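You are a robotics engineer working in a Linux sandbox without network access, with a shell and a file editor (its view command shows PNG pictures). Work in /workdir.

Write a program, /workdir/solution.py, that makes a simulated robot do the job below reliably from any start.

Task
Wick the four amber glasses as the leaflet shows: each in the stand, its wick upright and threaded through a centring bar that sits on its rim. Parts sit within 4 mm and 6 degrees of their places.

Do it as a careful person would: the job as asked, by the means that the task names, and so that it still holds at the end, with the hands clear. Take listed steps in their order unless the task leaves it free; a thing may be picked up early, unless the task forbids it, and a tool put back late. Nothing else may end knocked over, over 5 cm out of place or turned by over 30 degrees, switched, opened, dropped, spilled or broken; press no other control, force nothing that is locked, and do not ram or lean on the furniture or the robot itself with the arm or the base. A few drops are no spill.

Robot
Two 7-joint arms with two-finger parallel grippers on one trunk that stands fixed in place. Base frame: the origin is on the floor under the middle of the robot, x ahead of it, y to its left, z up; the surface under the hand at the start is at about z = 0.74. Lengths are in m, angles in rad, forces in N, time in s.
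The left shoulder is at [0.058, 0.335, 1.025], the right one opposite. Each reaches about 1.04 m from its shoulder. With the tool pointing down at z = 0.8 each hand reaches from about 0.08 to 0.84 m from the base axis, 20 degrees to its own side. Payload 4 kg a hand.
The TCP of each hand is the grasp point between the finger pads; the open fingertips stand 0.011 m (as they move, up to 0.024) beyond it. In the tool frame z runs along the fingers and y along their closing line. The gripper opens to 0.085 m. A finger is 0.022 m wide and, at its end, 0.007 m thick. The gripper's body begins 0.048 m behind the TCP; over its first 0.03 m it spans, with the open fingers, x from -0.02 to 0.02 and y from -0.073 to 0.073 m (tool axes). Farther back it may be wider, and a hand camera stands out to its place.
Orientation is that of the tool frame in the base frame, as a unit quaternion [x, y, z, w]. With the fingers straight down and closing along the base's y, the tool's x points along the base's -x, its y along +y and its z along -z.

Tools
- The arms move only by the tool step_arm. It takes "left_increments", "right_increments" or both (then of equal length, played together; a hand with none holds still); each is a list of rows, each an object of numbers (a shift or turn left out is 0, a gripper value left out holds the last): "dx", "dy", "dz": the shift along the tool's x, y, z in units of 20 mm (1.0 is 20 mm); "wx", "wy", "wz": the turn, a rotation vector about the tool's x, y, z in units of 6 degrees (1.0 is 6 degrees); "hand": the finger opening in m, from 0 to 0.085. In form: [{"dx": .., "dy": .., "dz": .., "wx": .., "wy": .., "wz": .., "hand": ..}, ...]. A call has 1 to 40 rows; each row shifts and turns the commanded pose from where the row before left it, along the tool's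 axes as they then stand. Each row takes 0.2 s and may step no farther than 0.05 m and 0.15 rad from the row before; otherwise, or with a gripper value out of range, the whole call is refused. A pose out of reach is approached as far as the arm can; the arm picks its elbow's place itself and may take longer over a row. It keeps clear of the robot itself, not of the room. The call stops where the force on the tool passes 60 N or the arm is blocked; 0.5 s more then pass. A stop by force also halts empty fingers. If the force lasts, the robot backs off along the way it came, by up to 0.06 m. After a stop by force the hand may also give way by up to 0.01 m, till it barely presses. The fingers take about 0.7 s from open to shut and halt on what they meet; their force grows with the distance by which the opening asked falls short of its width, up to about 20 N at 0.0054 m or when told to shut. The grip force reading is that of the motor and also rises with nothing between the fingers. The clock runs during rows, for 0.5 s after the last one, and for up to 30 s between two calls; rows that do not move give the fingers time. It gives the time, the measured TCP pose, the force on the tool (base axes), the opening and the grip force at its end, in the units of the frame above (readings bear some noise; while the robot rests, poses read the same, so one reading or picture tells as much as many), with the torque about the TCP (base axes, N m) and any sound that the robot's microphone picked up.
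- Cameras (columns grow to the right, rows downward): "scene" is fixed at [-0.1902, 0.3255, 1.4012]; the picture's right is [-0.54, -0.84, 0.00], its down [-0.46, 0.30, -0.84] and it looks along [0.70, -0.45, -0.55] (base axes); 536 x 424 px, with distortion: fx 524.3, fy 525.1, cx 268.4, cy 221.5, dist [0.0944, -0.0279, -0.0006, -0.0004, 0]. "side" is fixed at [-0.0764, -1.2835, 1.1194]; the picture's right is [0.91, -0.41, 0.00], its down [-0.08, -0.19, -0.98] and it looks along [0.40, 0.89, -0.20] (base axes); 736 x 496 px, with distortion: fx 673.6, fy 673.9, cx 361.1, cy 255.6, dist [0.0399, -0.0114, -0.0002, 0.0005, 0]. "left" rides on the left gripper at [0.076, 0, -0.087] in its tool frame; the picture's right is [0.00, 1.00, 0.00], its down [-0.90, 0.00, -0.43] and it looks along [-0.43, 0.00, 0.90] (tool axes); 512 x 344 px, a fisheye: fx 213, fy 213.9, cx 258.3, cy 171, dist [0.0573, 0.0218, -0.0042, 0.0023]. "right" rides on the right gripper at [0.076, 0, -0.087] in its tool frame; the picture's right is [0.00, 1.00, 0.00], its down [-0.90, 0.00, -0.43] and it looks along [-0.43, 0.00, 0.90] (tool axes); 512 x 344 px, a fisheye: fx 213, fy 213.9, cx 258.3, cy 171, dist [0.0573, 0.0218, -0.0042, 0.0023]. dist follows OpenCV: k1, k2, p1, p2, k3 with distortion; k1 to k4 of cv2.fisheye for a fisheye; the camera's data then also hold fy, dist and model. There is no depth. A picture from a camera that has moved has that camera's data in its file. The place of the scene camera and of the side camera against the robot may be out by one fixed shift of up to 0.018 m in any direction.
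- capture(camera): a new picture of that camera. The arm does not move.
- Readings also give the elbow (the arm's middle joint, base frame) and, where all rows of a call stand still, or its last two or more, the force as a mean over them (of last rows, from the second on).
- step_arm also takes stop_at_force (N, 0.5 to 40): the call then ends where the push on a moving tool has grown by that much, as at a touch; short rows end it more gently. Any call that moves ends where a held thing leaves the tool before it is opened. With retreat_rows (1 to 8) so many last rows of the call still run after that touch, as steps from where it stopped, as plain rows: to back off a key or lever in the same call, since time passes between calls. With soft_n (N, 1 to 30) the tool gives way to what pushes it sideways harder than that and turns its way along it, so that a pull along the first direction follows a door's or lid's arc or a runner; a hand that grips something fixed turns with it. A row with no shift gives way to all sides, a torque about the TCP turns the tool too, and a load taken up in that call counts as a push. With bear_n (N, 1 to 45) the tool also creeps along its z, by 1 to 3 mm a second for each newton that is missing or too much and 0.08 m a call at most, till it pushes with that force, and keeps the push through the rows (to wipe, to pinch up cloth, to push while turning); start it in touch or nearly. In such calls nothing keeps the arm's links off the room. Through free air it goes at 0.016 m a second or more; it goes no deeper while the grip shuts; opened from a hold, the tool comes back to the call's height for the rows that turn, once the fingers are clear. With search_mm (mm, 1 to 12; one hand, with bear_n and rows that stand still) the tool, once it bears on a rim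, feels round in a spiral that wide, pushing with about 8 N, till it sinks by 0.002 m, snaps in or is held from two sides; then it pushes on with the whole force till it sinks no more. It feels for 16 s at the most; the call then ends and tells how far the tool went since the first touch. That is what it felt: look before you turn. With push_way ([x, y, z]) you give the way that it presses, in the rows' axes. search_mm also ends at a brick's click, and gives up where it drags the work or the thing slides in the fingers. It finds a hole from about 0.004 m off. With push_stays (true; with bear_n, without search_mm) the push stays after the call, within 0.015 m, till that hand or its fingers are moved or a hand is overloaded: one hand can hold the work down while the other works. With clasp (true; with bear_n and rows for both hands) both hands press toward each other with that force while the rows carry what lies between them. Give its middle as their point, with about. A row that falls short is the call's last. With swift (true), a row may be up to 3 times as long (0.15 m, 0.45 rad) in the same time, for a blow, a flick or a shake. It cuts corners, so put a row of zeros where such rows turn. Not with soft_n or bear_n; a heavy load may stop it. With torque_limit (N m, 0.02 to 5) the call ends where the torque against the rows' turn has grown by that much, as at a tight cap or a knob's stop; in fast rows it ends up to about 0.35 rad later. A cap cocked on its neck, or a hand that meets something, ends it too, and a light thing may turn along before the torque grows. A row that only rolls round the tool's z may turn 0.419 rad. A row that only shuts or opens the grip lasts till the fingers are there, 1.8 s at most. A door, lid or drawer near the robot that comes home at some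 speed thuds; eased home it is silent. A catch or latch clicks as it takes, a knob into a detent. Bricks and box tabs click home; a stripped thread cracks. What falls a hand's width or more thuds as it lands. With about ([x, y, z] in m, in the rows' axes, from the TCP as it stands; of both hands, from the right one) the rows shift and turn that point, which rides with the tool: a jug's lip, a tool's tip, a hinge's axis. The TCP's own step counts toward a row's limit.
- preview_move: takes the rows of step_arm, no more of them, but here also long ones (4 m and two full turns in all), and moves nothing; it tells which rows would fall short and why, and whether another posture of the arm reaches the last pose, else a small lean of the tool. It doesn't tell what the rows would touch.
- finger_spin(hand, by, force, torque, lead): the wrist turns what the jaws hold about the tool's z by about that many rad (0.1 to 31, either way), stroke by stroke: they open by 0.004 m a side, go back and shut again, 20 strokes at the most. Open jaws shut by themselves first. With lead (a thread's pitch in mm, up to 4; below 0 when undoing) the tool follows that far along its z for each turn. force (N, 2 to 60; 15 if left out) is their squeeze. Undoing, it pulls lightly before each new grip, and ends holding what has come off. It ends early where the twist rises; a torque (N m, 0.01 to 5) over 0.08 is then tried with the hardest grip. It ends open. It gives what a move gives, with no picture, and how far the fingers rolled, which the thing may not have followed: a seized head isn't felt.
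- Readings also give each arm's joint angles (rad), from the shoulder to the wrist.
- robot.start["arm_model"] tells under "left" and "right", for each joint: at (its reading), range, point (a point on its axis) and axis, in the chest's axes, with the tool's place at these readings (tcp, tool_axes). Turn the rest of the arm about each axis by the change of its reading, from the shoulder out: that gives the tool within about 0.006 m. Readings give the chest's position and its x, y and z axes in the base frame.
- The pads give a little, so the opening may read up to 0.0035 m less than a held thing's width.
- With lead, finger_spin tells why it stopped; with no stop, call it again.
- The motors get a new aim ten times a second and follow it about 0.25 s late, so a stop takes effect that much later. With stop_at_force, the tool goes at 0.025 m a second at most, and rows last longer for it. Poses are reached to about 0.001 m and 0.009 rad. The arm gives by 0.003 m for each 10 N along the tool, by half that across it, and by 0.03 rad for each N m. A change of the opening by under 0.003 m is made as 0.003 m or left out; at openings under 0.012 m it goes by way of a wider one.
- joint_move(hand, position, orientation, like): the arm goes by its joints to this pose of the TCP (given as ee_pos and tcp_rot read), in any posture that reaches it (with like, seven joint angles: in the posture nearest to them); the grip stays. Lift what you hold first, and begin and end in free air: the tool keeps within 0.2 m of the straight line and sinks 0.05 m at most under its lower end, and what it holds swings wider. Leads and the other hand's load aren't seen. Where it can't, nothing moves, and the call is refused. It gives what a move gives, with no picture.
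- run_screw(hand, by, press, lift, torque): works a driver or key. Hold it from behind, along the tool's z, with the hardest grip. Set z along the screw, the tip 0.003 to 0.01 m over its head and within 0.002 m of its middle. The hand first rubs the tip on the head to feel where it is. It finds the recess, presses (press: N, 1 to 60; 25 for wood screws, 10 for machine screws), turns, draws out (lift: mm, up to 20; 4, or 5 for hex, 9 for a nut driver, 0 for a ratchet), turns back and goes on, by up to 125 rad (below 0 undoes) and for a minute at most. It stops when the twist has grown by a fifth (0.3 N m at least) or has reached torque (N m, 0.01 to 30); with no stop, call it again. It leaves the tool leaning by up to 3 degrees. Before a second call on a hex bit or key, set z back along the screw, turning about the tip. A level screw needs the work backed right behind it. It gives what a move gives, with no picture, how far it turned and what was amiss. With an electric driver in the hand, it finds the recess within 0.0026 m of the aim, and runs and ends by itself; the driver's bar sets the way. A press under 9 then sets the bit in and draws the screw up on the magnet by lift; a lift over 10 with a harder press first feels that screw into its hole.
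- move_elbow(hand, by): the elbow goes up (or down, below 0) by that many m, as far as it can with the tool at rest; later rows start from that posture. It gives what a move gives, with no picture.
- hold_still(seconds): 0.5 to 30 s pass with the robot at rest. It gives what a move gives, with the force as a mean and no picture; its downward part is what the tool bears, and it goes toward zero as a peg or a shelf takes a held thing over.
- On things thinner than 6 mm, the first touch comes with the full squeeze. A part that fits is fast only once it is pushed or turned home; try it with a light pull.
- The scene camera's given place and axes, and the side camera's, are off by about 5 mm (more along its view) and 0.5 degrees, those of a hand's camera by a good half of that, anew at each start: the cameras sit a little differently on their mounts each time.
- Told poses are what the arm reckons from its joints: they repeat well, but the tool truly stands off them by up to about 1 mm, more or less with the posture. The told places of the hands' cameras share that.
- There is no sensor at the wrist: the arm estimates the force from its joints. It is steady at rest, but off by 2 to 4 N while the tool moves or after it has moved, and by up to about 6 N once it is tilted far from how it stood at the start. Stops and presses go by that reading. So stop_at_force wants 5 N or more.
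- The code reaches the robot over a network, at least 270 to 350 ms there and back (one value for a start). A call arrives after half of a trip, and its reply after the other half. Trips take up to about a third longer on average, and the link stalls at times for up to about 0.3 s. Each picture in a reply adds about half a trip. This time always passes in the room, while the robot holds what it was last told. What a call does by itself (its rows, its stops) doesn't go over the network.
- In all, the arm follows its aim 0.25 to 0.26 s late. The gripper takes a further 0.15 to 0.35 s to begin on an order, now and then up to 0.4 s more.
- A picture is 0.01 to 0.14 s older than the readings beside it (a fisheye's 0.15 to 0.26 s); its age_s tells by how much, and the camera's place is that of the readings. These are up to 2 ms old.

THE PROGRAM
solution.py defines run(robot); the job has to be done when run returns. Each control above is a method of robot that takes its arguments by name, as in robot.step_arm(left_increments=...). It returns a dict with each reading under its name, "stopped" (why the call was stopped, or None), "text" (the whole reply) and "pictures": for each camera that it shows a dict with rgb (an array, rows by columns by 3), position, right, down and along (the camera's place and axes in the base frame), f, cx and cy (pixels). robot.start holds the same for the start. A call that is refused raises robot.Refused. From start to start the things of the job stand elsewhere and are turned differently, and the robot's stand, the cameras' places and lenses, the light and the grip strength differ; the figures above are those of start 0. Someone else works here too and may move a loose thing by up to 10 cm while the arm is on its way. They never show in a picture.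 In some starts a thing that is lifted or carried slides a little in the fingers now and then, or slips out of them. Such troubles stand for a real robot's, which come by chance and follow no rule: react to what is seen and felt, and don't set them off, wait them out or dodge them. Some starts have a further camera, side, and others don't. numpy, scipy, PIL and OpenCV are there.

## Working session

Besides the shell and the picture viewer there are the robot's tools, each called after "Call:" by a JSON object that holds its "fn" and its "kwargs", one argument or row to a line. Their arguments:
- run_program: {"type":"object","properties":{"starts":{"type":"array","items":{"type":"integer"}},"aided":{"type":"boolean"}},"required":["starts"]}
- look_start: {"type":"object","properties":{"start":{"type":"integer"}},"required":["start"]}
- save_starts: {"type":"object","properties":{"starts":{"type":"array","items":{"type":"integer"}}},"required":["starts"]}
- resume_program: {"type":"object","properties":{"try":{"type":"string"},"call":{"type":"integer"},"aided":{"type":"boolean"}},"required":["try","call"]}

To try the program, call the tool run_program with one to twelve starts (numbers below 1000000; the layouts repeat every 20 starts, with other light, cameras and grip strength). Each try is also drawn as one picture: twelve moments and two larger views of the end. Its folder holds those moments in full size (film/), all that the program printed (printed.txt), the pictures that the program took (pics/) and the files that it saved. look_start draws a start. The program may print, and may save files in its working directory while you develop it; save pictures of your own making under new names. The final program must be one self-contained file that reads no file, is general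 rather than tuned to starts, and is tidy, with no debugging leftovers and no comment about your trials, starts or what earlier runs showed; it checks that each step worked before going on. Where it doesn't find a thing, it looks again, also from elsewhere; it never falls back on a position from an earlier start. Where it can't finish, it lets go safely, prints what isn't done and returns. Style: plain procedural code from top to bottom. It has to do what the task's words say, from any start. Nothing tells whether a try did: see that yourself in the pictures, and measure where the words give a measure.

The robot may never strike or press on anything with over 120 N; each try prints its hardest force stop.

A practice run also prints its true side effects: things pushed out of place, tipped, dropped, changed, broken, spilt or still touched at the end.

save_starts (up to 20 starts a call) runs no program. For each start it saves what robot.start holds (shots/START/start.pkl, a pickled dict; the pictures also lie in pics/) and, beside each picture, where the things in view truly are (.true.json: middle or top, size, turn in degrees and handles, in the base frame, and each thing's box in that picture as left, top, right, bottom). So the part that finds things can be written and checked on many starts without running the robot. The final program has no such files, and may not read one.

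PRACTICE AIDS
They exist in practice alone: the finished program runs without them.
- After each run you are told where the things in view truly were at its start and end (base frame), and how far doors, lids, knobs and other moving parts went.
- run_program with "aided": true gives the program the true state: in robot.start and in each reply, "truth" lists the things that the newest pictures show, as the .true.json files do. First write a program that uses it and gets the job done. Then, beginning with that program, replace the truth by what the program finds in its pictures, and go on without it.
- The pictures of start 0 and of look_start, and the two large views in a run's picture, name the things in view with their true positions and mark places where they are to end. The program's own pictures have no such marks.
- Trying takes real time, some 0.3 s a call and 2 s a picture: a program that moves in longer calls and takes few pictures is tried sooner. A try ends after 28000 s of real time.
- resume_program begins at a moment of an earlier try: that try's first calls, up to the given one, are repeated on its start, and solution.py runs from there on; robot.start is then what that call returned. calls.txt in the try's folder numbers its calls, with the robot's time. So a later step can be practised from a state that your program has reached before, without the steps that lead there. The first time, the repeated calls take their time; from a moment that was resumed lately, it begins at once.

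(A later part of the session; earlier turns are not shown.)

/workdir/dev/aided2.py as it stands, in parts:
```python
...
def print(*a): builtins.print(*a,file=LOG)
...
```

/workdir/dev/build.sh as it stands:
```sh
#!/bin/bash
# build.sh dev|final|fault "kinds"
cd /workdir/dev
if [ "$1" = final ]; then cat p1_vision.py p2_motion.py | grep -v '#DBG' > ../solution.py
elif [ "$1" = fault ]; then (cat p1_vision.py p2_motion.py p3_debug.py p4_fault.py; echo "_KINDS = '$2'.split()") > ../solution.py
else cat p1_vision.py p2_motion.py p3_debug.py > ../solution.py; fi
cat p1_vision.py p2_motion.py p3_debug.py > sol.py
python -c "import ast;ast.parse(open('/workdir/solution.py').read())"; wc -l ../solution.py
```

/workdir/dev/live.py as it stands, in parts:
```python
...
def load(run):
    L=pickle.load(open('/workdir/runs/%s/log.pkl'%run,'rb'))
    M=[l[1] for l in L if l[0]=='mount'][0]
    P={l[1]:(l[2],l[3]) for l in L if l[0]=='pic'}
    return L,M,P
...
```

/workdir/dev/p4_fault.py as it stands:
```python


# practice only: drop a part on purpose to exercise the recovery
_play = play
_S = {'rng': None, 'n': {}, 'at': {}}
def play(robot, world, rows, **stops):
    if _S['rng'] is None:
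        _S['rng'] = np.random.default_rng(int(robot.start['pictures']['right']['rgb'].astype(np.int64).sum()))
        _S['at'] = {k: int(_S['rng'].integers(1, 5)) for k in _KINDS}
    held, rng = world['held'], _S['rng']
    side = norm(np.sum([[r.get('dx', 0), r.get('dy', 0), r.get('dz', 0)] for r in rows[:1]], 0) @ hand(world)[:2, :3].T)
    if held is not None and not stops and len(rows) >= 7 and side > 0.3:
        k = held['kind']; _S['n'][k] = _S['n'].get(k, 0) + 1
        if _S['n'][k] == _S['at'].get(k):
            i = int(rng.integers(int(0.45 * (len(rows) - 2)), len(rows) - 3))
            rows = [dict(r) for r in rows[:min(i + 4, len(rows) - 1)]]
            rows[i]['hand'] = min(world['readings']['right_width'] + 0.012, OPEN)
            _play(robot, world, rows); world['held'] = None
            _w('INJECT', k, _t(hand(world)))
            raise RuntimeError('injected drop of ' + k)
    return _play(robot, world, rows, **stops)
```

Call:
{"fn": "run_program", "kwargs": {
  "starts": [220,221,222,223,224,225,226,227,228,229,230,231]
}}

```text
start 220: the program ran to its end; ended at 575 s after 259 calls; force stops 0; side effects: none; picture: runs/026_start220/film.png
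truly, at the start (base frame, m): amber glass middle [0.473, 0.194, 0.777], turned -1.0 degrees; long wick middle [0.503, -0.385, 0.792], turned -90.0 degrees; centring bar middle [0.277, -0.189, 0.756], turned 134.0 degrees; amber glass middle [0.389, 0.103, 0.777], turned 70.0 degrees; long wick middle [0.503, -0.46, 0.792], turned -90.0 degrees; centring bar middle [0.418, -0.516, 0.756], turned -170.0 degrees; amber glass middle [0.329, -0.009, 0.777], turned 125.0 degrees; long wick middle [0.433, -0.385, 0.792], turned -90.0 degrees; centring bar middle [0.288, -0.247, 0.756], turned 13.0 degrees; amber glass middle [0.329, -0.107, 0.777], turned 54.0 degrees; long wick middle [0.433, -0.46, 0.792], turned -90.0 degrees; centring bar middle [0.342, -0.534, 0.756], turned -56.0 degrees; pouring stand middle [0.468, -0.17, 0.763], turned -90.0 degrees; blue work board middle [0.403, -0.17, 0.744], turned -90.0 degrees; candle batch leaflet middle [0.727, -0.193, 0.873], turned -87.0 degrees
truly, at the end (base frame, m): amber glass middle [0.468, -0.052, 0.793], turned -46.0 degrees; long wick middle [0.468, -0.053, 0.814], turned -90.0 degrees; centring bar middle [0.468, -0.052, 0.822], turned 180.0 degrees; amber glass middle [0.468, -0.13, 0.793], turned 114.0 degrees; long wick middle [0.468, -0.287, 0.814], turned -90.0 degrees; centring bar middle [0.468, -0.209, 0.822], turned -180.0 degrees; amber glass middle [0.468, -0.209, 0.793], turned 125.0 degrees; long wick middle [0.468, -0.13, 0.814], turned -90.0 degrees; centring bar middle [0.468, -0.129, 0.822], turned 0.0 degrees; amber glass middle [0.469, -0.287, 0.793], turned 54.0 degrees; long wick middle [0.467, -0.209, 0.814], turned -90.0 degrees; centring bar middle [0.469, -0.287, 0.822], turned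 0.0 degrees; pouring stand middle [0.468, -0.17, 0.763], turned -90.0 degrees; blue work board middle [0.403, -0.17, 0.744], turned -90.0 degrees; candle batch leaflet middle [0.727, -0.193, 0.873], turned -87.0 degrees
Not done: nothing

start 221: the program ran to its end; ended at 695 s after 293 calls; force stops 0; side effects: none; picture: runs/026_start221/film.png
truly, at the start (base frame, m): amber glass middle [0.368, 0.133, 0.777], turned -4.0 degrees; long wick middle [0.553, -0.385, 0.792], turned -90.0 degrees; centring bar middle [0.423, -0.26, 0.756], turned -119.0 degrees; amber glass middle [0.405, 0.214, 0.777], turned -13.0 degrees; long wick middle [0.553, -0.46, 0.792], turned -90.0 degrees; centring bar middle [0.33, -0.449, 0.756], turned -55.0 degrees; amber glass middle [0.411, -0.016, 0.777], turned 14.0 degrees; long wick middle [0.483, -0.385, 0.792], turned -90.0 degrees; centring bar middle [0.32, -0.139, 0.756], turned -78.0 degrees; amber glass middle [0.57, 0.222, 0.777], turned -35.0 degrees; long wick middle [0.483, -0.46, 0.792], turned -90.0 degrees; centring bar middle [0.482, -0.515, 0.756], turned 83.0 degrees; pouring stand middle [0.518, -0.17, 0.763], turned -90.0 degrees; blue work board middle [0.453, -0.17, 0.744], turned -90.0 degrees; candle batch leaflet middle [0.756, -0.2, 0.873], turned -89.0 degrees
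truly, at the end (base frame, m): amber glass middle [0.519, -0.209, 0.793], turned -47.0 degrees; long wick middle [0.52, -0.13, 0.814], turned -60.0 degrees; centring bar middle [0.52, -0.13, 0.822], turned -180.0 degrees; amber glass middle [0.519, -0.13, 0.793], turned -58.0 degrees; long wick middle [0.519, -0.287, 0.814], turned -90.0 degrees; centring bar middle [0.518, -0.286, 0.822], turned 180.0 degrees; amber glass middle [0.518, -0.287, 0.793], turned 14.0 degrees; long wick middle [0.519, -0.053, 0.814], turned -90.0 degrees; centring bar middle [0.518, -0.052, 0.822], turned 0.0 degrees; amber glass middle [0.519, -0.053, 0.793], turned 26.0 degrees; long wick middle [0.518, -0.21, 0.814], turned -90.0 degrees; centring bar middle [0.519, -0.21, 0.822], turned 0.0 degrees; pouring stand middle [0.518, -0.17, 0.763], turned -90.0 degrees; blue work board middle [0.453, -0.17, 0.744], turned -90.0 degrees; candle batch leaflet middle [0.756, -0.2, 0.873], turned -89.0 degrees
Looking again: a glass is not where it was seen
Not done: nothing

start 222: the program ran to its end; ended at 699 s after 298 calls; force stops 0; side effects: none; picture: runs/026_start222/film.png
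truly, at the start (base frame, m): amber glass middle [0.577, 0.1, 0.777], turned 96.0 degrees; long wick middle [0.553, -0.385, 0.792], turned -90.0 degrees; centring bar middle [0.36, -0.111, 0.756], turned 167.0 degrees; amber glass middle [0.45, 0.229, 0.777], turned -169.0 degrees; long wick middle [0.553, -0.46, 0.792], turned -90.0 degrees; centring bar middle [0.619, -0.504, 0.752], turned -55.0 degrees; amber glass middle [0.421, -0.011, 0.777], turned 93.0 degrees; long wick middle [0.483, -0.385, 0.792], turned -90.0 degrees; centring bar middle [0.342, -0.5, 0.756], turned 98.0 degrees; amber glass middle [0.384, 0.069, 0.777], turned 5.0 degrees; long wick middle [0.483, -0.46, 0.792], turned -90.0 degrees; centring bar middle [0.423, -0.489, 0.756], turned -92.0 degrees; pouring stand middle [0.518, -0.17, 0.763], turned -90.0 degrees; blue work board middle [0.453, -0.17, 0.744], turned -90.0 degrees; candle batch leaflet middle [0.776, -0.149, 0.873], turned -95.0 degrees
truly, at the end (base frame, m): amber glass middle [0.518, -0.13, 0.793], turned 90.0 degrees; long wick middle [0.519, -0.132, 0.814], turned -60.0 degrees; centring bar middle [0.517, -0.055, 0.822], turned 0.0 degrees; amber glass middle [0.518, -0.054, 0.793], turned -169.0 degrees; long wick middle [0.518, -0.286, 0.814], turned -90.0 degrees; centring bar middle [0.519, -0.286, 0.822], turned -180.0 degrees; amber glass middle [0.519, -0.286, 0.793], turned 93.0 degrees; long wick middle [0.518, -0.054, 0.814], turned -90.0 degrees; centring bar middle [0.519, -0.209, 0.822], turned 0.0 degrees; amber glass middle [0.518, -0.209, 0.793], turned 5.0 degrees; long wick middle [0.519, -0.209, 0.814], turned -88.0 degrees; centring bar middle [0.519, -0.131, 0.822], turned -180.0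 degrees; pouring stand middle [0.518, -0.17, 0.763], turned -90.0 degrees; blue work board middle [0.453, -0.17, 0.744], turned -90.0 degrees; candle batch leaflet middle [0.776, -0.149, 0.873], turned -95.0 degrees
Looking again: stopped in row 6 (right hand): the held thing left the tool; the commanded pose is now the measured one
Not done: nothing

start 223: the program ran to its end; ended at 739 s after 311 calls; force stops 0; side effects: none; picture: runs/026_start223/film.png
truly, at the start (base frame, m): amber glass middle [0.472, 0.213, 0.777], turned 51.0 degrees; long wick middle [0.603, -0.385, 0.792], turned -90.0 degrees; centring bar middle [0.42, -0.261, 0.756], turned -54.0 degrees; amber glass middle [0.415, 0.118, 0.777], turned 76.0 degrees; long wick middle [0.603, -0.46, 0.792], turned -90.0 degrees; centring bar middle [0.382, -0.145, 0.756], turned 93.0 degrees; amber glass middle [0.464, -0.143, 0.777], turned 131.0 degrees; long wick middle [0.533, -0.385, 0.792], turned -90.0 degrees; centring bar middle [0.399, -0.542, 0.756], turned -80.0 degrees; amber glass middle [0.418, -0.042, 0.777], turned -133.0 degrees; long wick middle [0.533, -0.46, 0.792], turned -90.0 degrees; centring bar middle [0.67, -0.491, 0.752], turned 135.0 degrees; pouring stand middle [0.568, -0.17, 0.763], turned -90.0 degrees; blue work board middle [0.503, -0.17, 0.744], turned -90.0 degrees; candle batch leaflet middle [0.824, -0.206, 0.873], turned -93.0 degrees
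truly, at the end (base frame, m): amber glass middle [0.567, -0.053, 0.793], turned 6.0 degrees; long wick middle [0.567, -0.053, 0.814], turned -90.0 degrees; centring bar middle [0.568, -0.13, 0.822], turned -180.0 degrees; amber glass middle [0.568, -0.13, 0.793], turned 31.0 degrees; long wick middle [0.568, -0.288, 0.814], turned -61.0 degrees; centring bar middle [0.568, -0.054, 0.822], turned -180.0 degrees; amber glass middle [0.568, -0.288, 0.793], turned 131.0 degrees; long wick middle [0.568, -0.131, 0.814], turned -60.0 degrees; centring bar middle [0.568, -0.21, 0.822], turned 180.0 degrees; amber glass middle [0.567, -0.209, 0.793], turned -133.0 degrees; long wick middle [0.568, -0.21, 0.814], turned -90.0 degrees; centring bar middle [0.568, -0.288, 0.822], turned 180.0 degrees; pouring stand middle [0.568, -0.17, 0.763], turned -90.0 degrees; blue work board middle [0.503, -0.17, 0.744], turned -90.0 degrees; candle batch leaflet middle [0.824, -0.206, 0.873], turned -93.0 degrees
Looking again: the bar did not go down to its place
Not done: nothing

start 224: the program ran to its end; ended at 693 s after 293 calls; force stops 0; side effects: none; picture: runs/026_start224/film.png
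truly, at the start (base frame, m): amber glass middle [0.46, 0.215, 0.777], turned -177.0 degrees; long wick middle [0.553, -0.335, 0.792], turned -90.0 degrees; centring bar middle [0.409, -0.207, 0.756], turned -144.0 degrees; amber glass middle [0.553, 0.267, 0.777], turned -52.0 degrees; long wick middle [0.553, -0.41, 0.792], turned -90.0 degrees; centring bar middle [0.4, -0.144, 0.756], turned 158.0 degrees; amber glass middle [0.418, 0.124, 0.777], turned 139.0 degrees; long wick middle [0.483, -0.335, 0.792], turned -90.0 degrees; centring bar middle [0.359, -0.083, 0.756], turned 165.0 degrees; amber glass middle [0.537, 0.175, 0.777], turned -18.0 degrees; long wick middle [0.483, -0.41, 0.792], turned -90.0 degrees; centring bar middle [0.418, -0.451, 0.756], turned -68.0 degrees; blue work board middle [0.453, -0.12, 0.744], turned -90.0 degrees; pouring stand middle [0.518, -0.12, 0.763], turned -90.0 degrees; candle batch leaflet middle [0.758, -0.073, 0.873], turned -88.0 degrees
truly, at the end (base frame, m): amber glass middle [0.518, -0.082, 0.793], turned -177.0 degrees; long wick middle [0.518, -0.003, 0.814], turned -90.0 degrees; centring bar middle [0.519, -0.159, 0.822], turned 180.0 degrees; amber glass middle [0.518, -0.003, 0.793], turned -68.0 degrees; long wick middle [0.517, -0.237, 0.814], turned -90.0 degrees; centring bar middle [0.517, -0.081, 0.822], turned 0.0 degrees; amber glass middle [0.518, -0.238, 0.793], turned 139.0 degrees; long wick middle [0.518, -0.08, 0.814], turned -90.0 degrees; centring bar middle [0.518, -0.004, 0.822], turned 180.0 degrees; amber glass middle [0.518, -0.159, 0.793], turned -68.0 degrees; long wick middle [0.518, -0.16, 0.814], turned -90.0 degrees; centring bar middle [0.518, -0.237, 0.822], turned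 -180.0 degrees; pouring stand middle [0.518, -0.12, 0.763], turned -90.0 degrees; blue work board middle [0.453, -0.12, 0.744], turned -90.0 degrees; candle batch leaflet middle [0.758, -0.073, 0.873], turned -88.0 degrees
Looking again: a glass is not where it was seen
Not done: nothing

start 225: the program ran to its end; ended at 700 s after 292 calls; force stops 0; side effects: none; picture: runs/026_start225/film.png
truly, at the start (base frame, m): amber glass middle [0.542, 0.106, 0.777], turned 125.0 degrees; long wick middle [0.503, -0.385, 0.792], turned -90.0 degrees; centring bar middle [0.51, -0.546, 0.756], turned -29.0 degrees; amber glass middle [0.463, 0.199, 0.777], turned -117.0 degrees; long wick middle [0.503, -0.46, 0.792], turned -90.0 degrees; centring bar middle [0.468, -0.425, 0.756], turned 89.0 degrees; amber glass middle [0.277, -0.114, 0.777], turned 162.0 degrees; long wick middle [0.433, -0.385, 0.792], turned -90.0 degrees; centring bar middle [0.287, -0.363, 0.756], turned -149.0 degrees; amber glass middle [0.335, 0.07, 0.777], turned 45.0 degrees; long wick middle [0.433, -0.46, 0.792], turned -90.0 degrees; centring bar middle [0.363, -0.507, 0.756], turned -42.0 degrees; pouring stand middle [0.468, -0.17, 0.763], turned -90.0 degrees; blue work board middle [0.403, -0.17, 0.744], turned -90.0 degrees; candle batch leaflet middle [0.726, -0.14, 0.873], turned -92.0 degrees
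truly, at the end (base frame, m): amber glass middle [0.467, -0.131, 0.793], turned 125.0 degrees; long wick middle [0.468, -0.053, 0.814], turned -90.0 degrees; centring bar middle [0.467, -0.208, 0.822], turned 180.0 degrees; amber glass middle [0.468, -0.054, 0.793], turned -117.0 degrees; long wick middle [0.468, -0.287, 0.814], turned -90.0 degrees; centring bar middle [0.468, -0.052, 0.822], turned 0.0 degrees; amber glass middle [0.468, -0.287, 0.793], turned 162.0 degrees; long wick middle [0.467, -0.131, 0.814], turned -60.0 degrees; centring bar middle [0.469, -0.287, 0.822], turned 180.0 degrees; amber glass middle [0.468, -0.208, 0.793], turned -3.0 degrees; long wick middle [0.468, -0.208, 0.814], turned -90.0 degrees; centring bar middle [0.466, -0.13, 0.822], turned 180.0 degrees; pouring stand middle [0.468, -0.17, 0.763], turned -90.0 degrees; blue work board middle [0.403, -0.17, 0.744], turned -90.0 degrees; candle batch leaflet middle [0.726, -0.14, 0.873], turned -92.0 degrees
Looking again: a glass is not where it was seen
Not done: nothing

start 226: the program ran to its end; ended at 624 s after 258 calls; force stops 0; side effects: none; picture: runs/026_start226/film.png
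truly, at the start (base frame, m): amber glass middle [0.314, -0.169, 0.777], turned -108.0 degrees; long wick middle [0.503, -0.385, 0.792], turned -90.0 degrees; centring bar middle [0.366, -0.401, 0.756], turned -99.0 degrees; amber glass middle [0.418, 0.215, 0.777], turned 18.0 degrees; long wick middle [0.503, -0.46, 0.792], turned -90.0 degrees; centring bar middle [0.272, -0.366, 0.756], turned 19.0 degrees; amber glass middle [0.47, 0.054, 0.777], turned 71.0 degrees; long wick middle [0.433, -0.385, 0.792], turned -90.0 degrees; centring bar middle [0.561, -0.535, 0.756], turned 95.0 degrees; amber glass middle [0.337, 0.084, 0.777], turned 18.0 degrees; long wick middle [0.433, -0.46, 0.792], turned -90.0 degrees; centring bar middle [0.311, -0.466, 0.756], turned -128.0 degrees; pouring stand middle [0.468, -0.17, 0.763], turned -90.0 degrees; blue work board middle [0.403, -0.17, 0.744], turned -90.0 degrees; candle batch leaflet middle [0.711, -0.221, 0.873], turned -81.0 degrees
truly, at the end (base frame, m): amber glass middle [0.468, -0.287, 0.793], turned -107.0 degrees; long wick middle [0.468, -0.132, 0.814], turned -60.0 degrees; centring bar middle [0.468, -0.053, 0.822], turned 180.0 degrees; amber glass middle [0.468, -0.053, 0.793], turned -27.0 degrees; long wick middle [0.468, -0.288, 0.814], turned -75.0 degrees; centring bar middle [0.468, -0.209, 0.822], turned 0.0 degrees; amber glass middle [0.468, -0.21, 0.793], turned 71.0 degrees; long wick middle [0.469, -0.053, 0.814], turned -91.0 degrees; centring bar middle [0.468, -0.287, 0.822], turned 0.0 degrees; amber glass middle [0.469, -0.132, 0.793], turned -28.0 degrees; long wick middle [0.469, -0.21, 0.814], turned -90.0 degrees; centring bar middle [0.468, -0.132, 0.822], turned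 180.0 degrees; pouring stand middle [0.468, -0.17, 0.763], turned -90.0 degrees; blue work board middle [0.403, -0.17, 0.744], turned -90.0 degrees; candle batch leaflet middle [0.711, -0.221, 0.873], turned -81.0 degrees
Not done: nothing

start 227: the program ran to its end; ended at 633 s after 258 calls; force stops 0; side effects: none; picture: runs/026_start227/film.png
truly, at the start (base frame, m): amber glass middle [0.374, 0.109, 0.777], turned -110.0 degrees; long wick middle [0.503, -0.385, 0.792], turned -90.0 degrees; centring bar middle [0.262, -0.347, 0.756], turned -39.0 degrees; amber glass middle [0.575, 0.142, 0.774], turned 81.0 degrees; long wick middle [0.503, -0.46, 0.792], turned -90.0 degrees; centring bar middle [0.246, -0.165, 0.756], turned -72.0 degrees; amber glass middle [0.487, 0.177, 0.777], turned 15.0 degrees; long wick middle [0.433, -0.385, 0.792], turned -90.0 degrees; centring bar middle [0.367, -0.451, 0.756], turned -145.0 degrees; amber glass middle [0.343, -0.087, 0.777], turned -15.0 degrees; long wick middle [0.433, -0.46, 0.792], turned -90.0 degrees; centring bar middle [0.367, -0.538, 0.756], turned 37.0 degrees; pouring stand middle [0.468, -0.17, 0.763], turned -90.0 degrees; candle batch leaflet middle [0.699, -0.235, 0.873], turned -91.0 degrees; blue work board middle [0.403, -0.17, 0.744], turned -90.0 degrees
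truly, at the end (base frame, m): amber glass middle [0.469, -0.209, 0.793], turned -110.0 degrees; long wick middle [0.468, -0.053, 0.814], turned -62.0 degrees; centring bar middle [0.468, -0.287, 0.822], turned 0.0 degrees; amber glass middle [0.467, -0.052, 0.793], turned 15.0 degrees; long wick middle [0.47, -0.209, 0.814], turned -64.0 degrees; centring bar middle [0.467, -0.054, 0.822], turned 0.0 degrees; amber glass middle [0.468, -0.132, 0.793], turned -30.0 degrees; long wick middle [0.467, -0.131, 0.814], turned -110.0 degrees; centring bar middle [0.467, -0.132, 0.822], turned 180.0 degrees; amber glass middle [0.468, -0.287, 0.793], turned -15.0 degrees; long wick middle [0.468, -0.286, 0.814], turned -90.0 degrees; centring bar middle [0.469, -0.209, 0.822], turned -180.0 degrees; pouring stand middle [0.468, -0.17, 0.763], turned -90.0 degrees; blue work board middle [0.403, -0.17, 0.744], turned -90.0 degrees; candle batch leaflet middle [0.699, -0.235, 0.873], turned -91.0 degrees
Not done: nothing

start 228: the program ran to its end; ended at 603 s after 260 calls; force stops 0; side effects: none; picture: runs/026_start228/film.png
truly, at the start (base frame, m): amber glass middle [0.299, 0.137, 0.777], turned -29.0 degrees; long wick middle [0.503, -0.385, 0.792], turned -90.0 degrees; centring bar middle [0.276, -0.27, 0.756], turned -168.0 degrees; amber glass middle [0.431, 0.193, 0.777], turned -152.0 degrees; long wick middle [0.503, -0.46, 0.792], turned -90.0 degrees; centring bar middle [0.266, -0.07, 0.756], turned 157.0 degrees; amber glass middle [0.299, -0.003, 0.777], turned 170.0 degrees; long wick middle [0.433, -0.385, 0.792], turned -90.0 degrees; centring bar middle [0.297, -0.406, 0.756], turned 24.0 degrees; amber glass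 middle [0.347, -0.113, 0.777], turned -54.0 degrees; long wick middle [0.433, -0.46, 0.792], turned -90.0 degrees; centring bar middle [0.322, -0.554, 0.756], turned -113.0 degrees; pouring stand middle [0.468, -0.17, 0.763], turned -90.0 degrees; blue work board middle [0.403, -0.17, 0.744], turned -90.0 degrees; candle batch leaflet middle [0.688, -0.13, 0.873], turned -90.0 degrees
truly, at the end (base frame, m): amber glass middle [0.468, -0.131, 0.793], turned 16.0 degrees; long wick middle [0.468, -0.054, 0.814], turned -90.0 degrees; centring bar middle [0.468, -0.131, 0.822], turned -180.0 degrees; amber glass middle [0.468, -0.053, 0.793], turned -153.0 degrees; long wick middle [0.468, -0.287, 0.814], turned -75.0 degrees; centring bar middle [0.468, -0.053, 0.822], turned 0.0 degrees; amber glass middle [0.467, -0.209, 0.793], turned 170.0 degrees; long wick middle [0.468, -0.131, 0.814], turned -91.0 degrees; centring bar middle [0.467, -0.208, 0.822], turned -180.0 degrees; amber glass middle [0.468, -0.287, 0.793], turned -54.0 degrees; long wick middle [0.467, -0.209, 0.814], turned -91.0 degrees; centring bar middle [0.469, -0.287, 0.822], turned 180.0 degrees; pouring stand middle [0.468, -0.17, 0.763], turned -90.0 degrees; blue work board middle [0.403, -0.17, 0.744], turned -90.0 degrees; candle batch leaflet middle [0.688, -0.13, 0.873], turned -90.0 degrees
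Not done: nothing

start 229: the program ran to its end; ended at 670 s after 290 calls; force stops 0; side effects: none; picture: runs/026_start229/film.png
truly, at the start (base frame, m): amber glass middle [0.285, 0.009, 0.777], turned 44.0 degrees; long wick middle [0.503, -0.385, 0.792], turned -90.0 degrees; centring bar middle [0.322, -0.217, 0.756], turned -100.0 degrees; amber glass middle [0.527, 0.188, 0.777], turned 135.0 degrees; long wick middle [0.503, -0.46, 0.792], turned -90.0 degrees; centring bar middle [0.555, -0.525, 0.756], turned -78.0 degrees; amber glass middle [0.509, 0.049, 0.777], turned -92.0 degrees; long wick middle [0.433, -0.385, 0.792], turned -90.0 degrees; centring bar middle [0.249, -0.404, 0.756], turned -113.0 degrees; amber glass middle [0.317, 0.185, 0.777], turned -151.0 degrees; long wick middle [0.433, -0.46, 0.792], turned -90.0 degrees; centring bar middle [0.45, -0.544, 0.756], turned 105.0 degrees; pouring stand middle [0.468, -0.17, 0.763], turned -90.0 degrees; blue work board middle [0.403, -0.17, 0.744], turned -90.0 degrees; candle batch leaflet middle [0.71, -0.141, 0.873], turned -86.0 degrees
truly, at the end (base frame, m): amber glass middle [0.468, -0.209, 0.793], turned 44.0 degrees; long wick middle [0.468, -0.053, 0.814], turned -90.0 degrees; centring bar middle [0.468, -0.052, 0.822], turned -180.0 degrees; amber glass middle [0.468, -0.054, 0.793], turned 90.0 degrees; long wick middle [0.467, -0.21, 0.814], turned -89.0 degrees; centring bar middle [0.467, -0.209, 0.822], turned 0.0 degrees; amber glass middle [0.468, -0.287, 0.793], turned -92.0 degrees; long wick middle [0.47, -0.131, 0.814], turned -89.0 degrees; centring bar middle [0.469, -0.287, 0.822], turned -179.0 degrees; amber glass middle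 [0.468, -0.131, 0.793], turned 164.0 degrees; long wick middle [0.469, -0.288, 0.814], turned -90.0 degrees; centring bar middle [0.469, -0.132, 0.822], turned -179.0 degrees; pouring stand middle [0.468, -0.17, 0.763], turned -90.0 degrees; blue work board middle [0.403, -0.17, 0.744], turned -90.0 degrees; candle batch leaflet middle [0.71, -0.141, 0.873], turned -86.0 degrees
Not done: nothing

start 230: the program ran to its end; ended at 949 s after 403 calls; force stops 0; side effects: none; picture: runs/026_start230/film.png
truly, at the start (base frame, m): amber glass middle [0.358, -0.141, 0.777], turned 94.0 degrees; long wick middle [0.503, -0.385, 0.792], turned -90.0 degrees; centring bar middle [0.319, -0.282, 0.756], turned 137.0 degrees; amber glass middle [0.512, 0.073, 0.777], turned -168.0 degrees; long wick middle [0.503, -0.46, 0.792], turned -90.0 degrees; centring bar middle [0.568, -0.459, 0.752], turned 46.0 degrees; amber glass middle [0.322, -0.03, 0.777], turned -121.0 degrees; long wick middle [0.433, -0.385, 0.792], turned -90.0 degrees; centring bar middle [0.262, -0.301, 0.756], turned -104.0 degrees; amber glass middle [0.444, 0.194, 0.777], turned 76.0 degrees; long wick middle [0.433, -0.46, 0.792], turned -90.0 degrees; centring bar middle [0.283, -0.175, 0.756], turned -67.0 degrees; pouring stand middle [0.468, -0.17, 0.763], turned -90.0 degrees; candle batch leaflet middle [0.705, -0.196, 0.873], turned -85.0 degrees; blue work board middle [0.403, -0.17, 0.744], turned -90.0 degrees
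truly, at the end (base frame, m): amber glass middle [0.469, -0.288, 0.793], turned 94.0 degrees; long wick middle [0.467, -0.054, 0.814], turned -74.0 degrees; centring bar middle [0.469, -0.131, 0.822], turned 180.0 degrees; amber glass middle [0.469, -0.132, 0.793], turned 150.0 degrees; long wick middle [0.469, -0.288, 0.814], turned -90.0 degrees; centring bar middle [0.47, -0.288, 0.822], turned 0.0 degrees; amber glass middle [0.469, -0.21, 0.793], turned -120.0 degrees; long wick middle [0.469, -0.132, 0.814], turned -90.0 degrees; centring bar middle [0.469, -0.21, 0.822], turned -180.0 degrees; amber glass middle [0.467, -0.053, 0.793], turned 30.0 degrees; long wick middle [0.468, -0.209, 0.814], turned -90.0 degrees; centring bar middle [0.467, -0.054, 0.822], turned 0.0 degrees; pouring stand middle [0.468, -0.17, 0.763], turned -90.0 degrees; blue work board middle [0.403, -0.17, 0.744], turned -90.0 degrees; candle batch leaflet middle [0.705, -0.196, 0.873], turned -85.0 degrees
Looking again: the wick did not go down to its place
Looking again: the wick did not go down to its place
Looking again: stopped in row 5 (right hand): the held thing left the tool; the commanded pose is now the measured one
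Not done: nothing

start 231: the program ran to its end; ended at 906 s after 387 calls; force stops 0; side effects: none; picture: runs/026_start231/film.png
truly, at the start (base frame, m): amber glass middle [0.612, 0.108, 0.777], turned -77.0 degrees; long wick middle [0.603, -0.335, 0.792], turned -90.0 degrees; centring bar middle [0.442, 0.005, 0.756], turned -91.0 degrees; amber glass middle [0.349, -0.015, 0.777], turned -129.0 degrees; long wick middle [0.603, -0.41, 0.792], turned -90.0 degrees; centring bar middle [0.376, -0.472, 0.756], turned 0.0 degrees; amber glass middle [0.482, 0.268, 0.777], turned 133.0 degrees; long wick middle [0.533, -0.335, 0.792], turned -90.0 degrees; centring bar middle [0.395, -0.165, 0.756], turned -16.0 degrees; amber glass middle [0.449, 0.176, 0.777], turned -17.0 degrees; long wick middle [0.533, -0.41, 0.792], turned -90.0 degrees; centring bar middle [0.608, -0.508, 0.756], turned 121.0 degrees; blue work board middle [0.503, -0.12, 0.744], turned -90.0 degrees; pouring stand middle [0.568, -0.12, 0.763], turned -90.0 degrees; candle batch leaflet middle [0.805, -0.149, 0.873], turned -82.0 degrees
truly, at the end (base frame, m): amber glass middle [0.568, -0.159, 0.793], turned -4.0 degrees; long wick middle [0.567, -0.003, 0.814], turned -60.0 degrees; centring bar middle [0.567, -0.004, 0.822], turned 0.0 degrees; amber glass middle [0.569, -0.237, 0.793], turned -129.0 degrees; long wick middle [0.57, -0.238, 0.814], turned -61.0 degrees; centring bar middle [0.569, -0.237, 0.822], turned 0.0 degrees; amber glass middle [0.567, -0.004, 0.793], turned 179.0 degrees; long wick middle [0.567, -0.081, 0.814], turned -75.0 degrees; centring bar middle [0.568, -0.082, 0.822], turned -180.0 degrees; amber glass middle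 [0.567, -0.081, 0.793], turned -77.0 degrees; long wick middle [0.568, -0.159, 0.814], turned -90.0 degrees; centring bar middle [0.568, -0.16, 0.822], turned 0.0 degrees; pouring stand middle [0.568, -0.12, 0.763], turned -90.0 degrees; blue work board middle [0.503, -0.12, 0.744], turned -90.0 degrees; candle batch leaflet middle [0.805, -0.149, 0.873], turned -82.0 degrees
Looking again: stopped in row 3 (right hand): the held thing left the tool; the commanded pose is now the measured one
Looking again: stopped in row 7 (right hand): the held thing left the tool; the commanded pose is now the measured one
Looking again: the bar did not go down to its place
Not done: nothing
```

View /workdir/runs/026_start231/film.png

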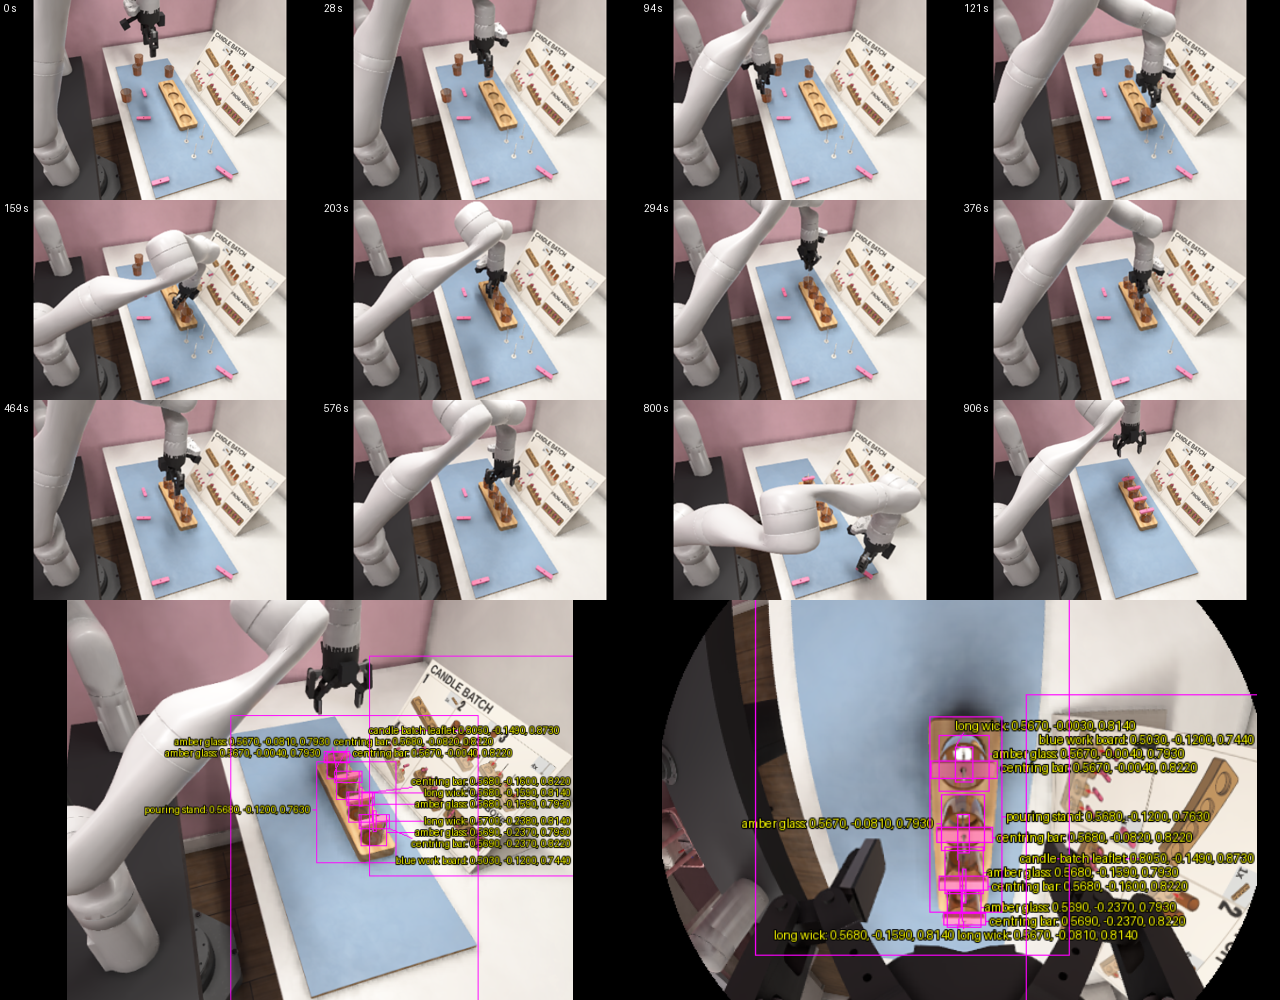

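```bash
cd /workdir; ls runs/026_start231 runs/026_start231/film; grep -l "did not go down" runs/0*/dev_log.txt; cat dev/live.py | head -40
```

```text
runs/026_start231:
calls.txt
film
film.png
pics
printed.txt
solution.py

runs/026_start231/film:
00_0s.png
01_28s.png
02_94s.png
03_121s.png
04_159s.png
05_203s.png
06_294s.png
07_376s.png
08_464s.png
09_576s.png
10_800s.png
11_906s.png
runs/013_start121/dev_log.txt
runs/013_start133/dev_log.txt
runs/014_start132/dev_log.txt
runs/015_start142/dev_log.txt
runs/015_start143/dev_log.txt
runs/015_start144/dev_log.txt
runs/015_start145/dev_log.txt
runs/016_start155/dev_log.txt
runs/017_start173/dev_log.txt
runs/025_start183/dev_log.txt
"""Offline access to dev-run logs."""
import sys, pickle, glob, re, time
sys.path.insert(0,'/workdir/dev')
import sol
from sol import *
from lib import sheet
NOTES=[]
sol.note=lambda *a:NOTES.append(a)
np.set_printoptions(precision=2,suppress=True,linewidth=220)
NAME={'glass':'amber glass','wick':'long wick','bar':'centring bar','stand':'pouring stand','board':'blue work board'}
def load(run):
    L=pickle.load(open('/workdir/runs/%s/log.pkl'%run,'rb'))
    M=[l[1] for l in L if l[0]=='mount'][0]
    P={l[1]:(l[2],l[3]) for l in L if l[0]=='pic'}
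    return L,M,P
def crop(view,centre,size=130,scale=4,things=()):
    c=project(view,np.array(centre)); x0,y0=int(c[0])-size//2,int(c[1])-size//2
    A=np.array([[scale,0,-x0*scale+(scale-1)/2],[0,scale,-y0*scale+(scale-1)/2]],float)
    im=cv2.warpAffine(np.clip(view['colour']*[125,150,170],0,255).astype(np.uint8),A,(size*scale,size*scale),flags=cv2.INTER_CUBIC)
    for kind,pose in things:
        for m in marks(kind,(inv(pose)@view['pose'])[:3,3]):
            for u in project(view,carry(pose,m[0])): cv2.circle(im,tuple(np.round(A@np.r_[u,1]).astype(int).tolist()),1,(0,255,0),-1)
    return im
def pose_of(s):
    x,y,z,t,h=[float(a) for a in re.match(r'\(([-.\d]+) ([-.\d]+) ([-.\d]+) t([-\d]+) h([-\d]+)\)',s).groups()]
    return frame((x,y,z))@spin(z=h)
def inspections(run):
    """(pic numbers, pocket) of each inspection"""
    out=[];pics=[]
    for line in open('/workdir/runs/%s/dev_log.txt'%run):
        if line.startswith('      pic'): pics.append(int(line.split()[1]))
        if line.startswith('  INSPECT glass'): out.append((pics[-2:],int(line.split()[2])))
    return out
def truth_things(T,kinds=('glass','wick','bar')):
    return [dict(kind=k,pose=frame(t['centre'])@spin(z=t['yaw']),tilt=t['tilt'],pocket=None,sits=False) for t in T for k in kinds if t['name']==NAME[k]]
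_CAM=frame((0.076,0,-0.087),np.column_stack([(0,1,0),(-0.903,0,-0.43),(-0.43,0,0.903)]))
_mv=sol.make_view
def make_view(pic,M,width=OPEN):
    if 'limbs' not in pic:
        T=frame(pic['position'],np.column_stack([pic[k] for k in ('right','down','along')]))@inv(_CAM)
```

```bash
cd /workdir; for r in 014_start132 015_start142 015_start143 015_start144 015_start145 016_start155 017_start173; do echo "== $r"; grep -v "settle\|find \|pic " runs/$r/dev_log.txt | grep -B9 "TROUBLE.*did not go down" | grep "HELD\|DOWN\|TROUBLE\|stand" | cut -c1-175; done; cd dev; export OMP_NUM_THREADS=1; python - <<'E'
from live import *
L,M,P = load('025_start183')
for n in sorted(P):
    if 185 <= n <= 212:
        print(n, [(t['name'][:8], t['centre'], t['yaw'], t['tilt']) for t in P[n][1] if t['name'] in ('centring bar','long wick','amber glass') and abs(t['centre'][1]+0.131)<0.02 and t['centre'][0]>0.5])
E
grep -v "settle\|find " ../runs/025_start183/dev_log.txt | grep -B22 -m1 TROUBLE | head -12 | cut -c1-170; grep "INSPECT.* 2 \|CAL" ../runs/025_start183/dev_log.txt | head -8 | cut -c1-150
```

```text
== 014_start132
      stand 0.54 (0.5180 -0.1205 0.7623 t0 h91)
  HELD bar 0.52 slid [-0.2  0.1 -0.2] [ 0.1 -0.  -0.1] (0.5188 -0.1611 0.8853 t0 h-179) 0.52 0.55 0.04 0.03 0.02 0.44 0.56 0.37 0.03 0.02
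  DOWN [ 0.1  3.8 37.3] (0.5187 -0.1568 0.8587 t0 h-179)
TROUBLE the bar did not go down to its place
== 015_start142
      stand 0.30 (0.5183 -0.1690 0.7627 t0 h90)
  HELD bar 0.26 slid [-0.6 -0.1 -0.8] [ 0.1  0.1 -0.2] (0.5193 -0.2868 0.8905 t0 h-180) 0.26 0.19 0.18 0.07 0.09 0.28 0.28 0.18 0.18 0.07
  DOWN [-1.  -0.   6.3] (0.5179 -0.2868 0.8280 t0 h-180)
TROUBLE the bar did not go down to its place
== 015_start143
      stand 0.47 (0.5678 -0.1694 0.7624 t0 h90)
  HELD glass 0.39 slid [-3.2  0.2  0.3] [ 0.  -1.   0.1] (0.5666 -0.0524 0.8416 t1 h165) 0.39 0.34 0.12 0.10 0.19 0.37 0.38 0.32 0.12 0.09
  DOWN [-0.6  1.   4. ] (0.5671 -0.0519 0.7958 t0 h165)
TROUBLE the glass did not go down to its place
      stand 0.66 (0.5684 -0.1702 0.7624 t0 h90)
  HELD glass 0.29 slid [-0.  -0.3 -3. ] [-0.1 -0.6 -0. ] (0.5684 -0.0531 0.8763 t1 h120) 0.29 0.13 0.11 0.12 0.28 0.35 0.31 0.12 0.11 0.09
  DOWN [ 1.8 -0.7  6.8] (0.5696 -0.0536 0.7987 t0 h120)
TROUBLE the glass did not go down to its place
      stand 0.62 (0.5675 -0.1701 0.7624 t0 h90)
  HELD glass 0.37 slid [-0.1 -0.4 -2.3] [-0.1 -1.8 -0. ] (0.5661 -0.0526 0.8779 t1 h-135) 0.37 0.16 0.16 0.13 0.31 0.34 0.33 0.11 0.13 0.10
  DOWN [0.6 0.3 7.4] (0.5684 -0.0526 0.7993 t0 h-135)
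TROUBLE the glass did not go down to its place
      stand 0.51 (0.5671 -0.1701 0.7624 t0 h90)
  HELD glass 0.35 slid [-0.3  0.6 -2.5] [ 0.1 -0.4 -0. ] (0.5687 -0.0529 0.8769 t1 h-60) 0.35 0.16 0.09 0.06 0.28 0.37 0.35 0.25 0.11 0.13
  DOWN [0.5 0.5 6.6] (0.5682 -0.0524 0.7984 t0 h-60)
TROUBLE the glass did not go down to its place
      stand 0.43 (0.5669 -0.1699 0.7624 t0 h90)
  HELD glass 0.23 slid [-0.  -0.6 -3. ] [-0. -1.  0.] (0.5684 -0.0537 0.8295 t1 h135) 0.23 0.10 0.11 0.14 0.20 0.34 0.29 0.25 0.17 0.10
  DOWN [ 0.7 -0.1  6.8] (0.5685 -0.0530 0.7987 t0 h135)
TROUBLE the glass did not go down to its place
== 015_start144
      stand 0.61 (0.5170 -0.1201 0.7628 t0 h90)
  HELD glass 0.69 slid [ 0.   0.2 -1.6] [0.2 0.  0. ] (0.5172 -0.2378 0.8361 t1 h-15) 0.69 0.20 0.24 0.14 0.36 0.40 0.60 0.16 0.23 0.19
  DOWN [-0.3  0.2 44. ] (0.5174 -0.2378 0.8363 t0 h-15)
TROUBLE the glass did not go down to its place
== 015_start145
      stand 0.43 (0.4670 -0.1694 0.7627 t0 h90)
  HELD glass 0.26 slid [-0.   0.2 -1.2] [ 0.  -7.7 -0. ] (0.4676 -0.1302 0.8511 t8 h135) 0.26 0.28 0.08 0.19 0.30 0.29 0.29 0.22 0.20 0.12
  DOWN [-0.  -0.8 45.9] (0.4678 -0.1314 0.8380 t0 h135)
TROUBLE the glass did not go down to its place
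== 016_start155
      stand 0.55 (0.4678 -0.1699 0.7626 t0 h90)
  HELD glass 0.17 slid [0.1 0.4 1.1] [ 0.1  0.7 -0. ] (0.4678 -0.2091 0.8309 t1 h-90) 0.17 0.13 0.16 0.14 0.11 0.12 0.17 0.19 0.11 0.12
  DOWN [-0.3 -0.2 29.1] (0.4673 -0.2093 0.8212 t0 h-90)
TROUBLE the glass did not go down to its place
== 017_start173
      stand 0.51 (0.5682 -0.1706 0.7627 t0 h90)
  HELD glass 0.38 slid [-0.6  0.3  0.7] [-0.2 -1.5  0.2] (0.5681 -0.1330 0.8316 t2 h-60) 0.38 0.43 0.17 0.12 0.48 0.49 0.50 0.44 0.23 0.13
  DOWN [ 0.5 -0.4  9.8] (0.5680 -0.1322 0.8020 t0 h-60)
TROUBLE the glass did not go down to its place
187 [('long wic', [0.567, -0.131, 0.814], -60.0, 0), ('amber gl', [0.568, -0.132, 0.793], 120.0, 0)]
189 [('long wic', [0.567, -0.131, 0.814], -60.0, 0), ('amber gl', [0.568, -0.132, 0.793], 120.0, 0)]
191 [('long wic', [0.567, -0.131, 0.814], -60.0, 0), ('amber gl', [0.568, -0.132, 0.793], 120.0, 0)]
193 [('long wic', [0.567, -0.131, 0.814], -60.0, 0), ('amber gl', [0.568, -0.132, 0.793], 120.0, 0)]
199 [('long wic', [0.567, -0.131, 0.814], -60.0, 0), ('centring', [0.568, -0.132, 0.889], 0.0, 0), ('amber gl', [0.568, -0.132, 0.793], 120.0, 0)]
210 [('long wic', [0.568, -0.131, 0.814], -60.0, 0), ('amber gl', [0.568, -0.132, 0.793], 121.0, 0)]
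212 [('long wic', [0.568, -0.131, 0.814], -60.0, 0), ('amber gl', [0.568, -0.132, 0.793], 121.0, 0)]
      stand 0.67 (0.5677 -0.1701 0.7627 t0 h90)
FILL bar 2 bar (0.4202 -0.2606 0.7564 t1 h126) cpu 65
   m190 12 (0.4204 -0.2606 0.8455 yaw-144 lean0) err [0.2 0.  1.1] w 0.0851 F [0.3, 0.3, -1.1] q [-0.2  0.5 -0.5  2.   0.4  0.7  0.1] t458 
      pic 191
   m192 14 (0.4204 -0.2610 0.8359 yaw-54 lean0) err [ 0.2 -0.4 -0.5] w 0.0851 F [-1.2, 0.5, -0.3] q [-0.5  0.7 -0.9  2.   0.7  0.8  1.3] t462 
      pic 193
  CLOSE bar 0.73 0.79 (0.4199 -0.2605 0.7565 t1 h126)
  PLAN 0.99 (0.4199 -0.2605 0.7804 yaw-54 lean0) 0.016
   m194 4 (0.4200 -0.2608 0.8047 yaw-54 lean0) err [ 0.1 -0.3  0.3] w 0.0304 F [-0.7, 0.7, 0.2] q [-0.4  0.7 -0.8  2.1  0.8  0.7  1.2] t466 
   m195 7 (0.4196 -0.2608 0.7798 yaw-54 lean0) err [-0.3 -0.3 -0.6] w 0.0304 F [-1.1, 1.1, -0.8] q [-0.3  0.8 -0.8  2.1  0.9  0.7  1.2] t468 
   m196 3 (0.4197 -0.2609 0.7800 yaw-54 lean0) err  w 0.016 F [-2.9, 0.4, -0.7] q [-0.3  0.8 -0.8  2.1  0.9  0.7  1.2] t470 
   m197 7 (0.4204 -0.2596 0.9159 yaw-54 lean0) err [ 0.7  1.3 -0.1] w 0.016 F [-1.9, -0.3, -1.4] q [-0.6  0.5 -1.1  1.9  0.6  1.   1.4] t472 
CAL 0.71 (0.5681 -0.1698 0.7627 t0 h90) [-0.3 -1.  -1.6] [-3.6  1.6  0.9]
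  INSPECT glass 2 0.76 (0.5681 -0.1311 0.7927 t1 h-0) off [0.1 0.3 0.6] t0.9 h-179.8 ok
  INSPECT bar 2 0.10 None 
  INSPECT wick 2 0.17 None 
  INSPECT glass 2 0.76 (0.5681 -0.1312 0.7928 t1 h-0) off [0.1 0.4 0.7] t0.7 h-179.8 ok
  INSPECT bar 2 0.09 None 
  INSPECT wick 2 0.76 (0.5672 -0.1306 0.8142 t0 h180) off [ 1.  -0.5  0.8] t0.4 h-0.0 ok
  INSPECT glass 2 0.79 (0.5686 -0.1310 0.7930 t1 h-0) off [-0.4  0.2  0.8] t1.0 h-179.8 ok
```

```bash
cd /workdir/dev; cp ../solution.py final_v26.py; ./build.sh fault "glass wick bar"
```

```text
1290 ../solution.py
```

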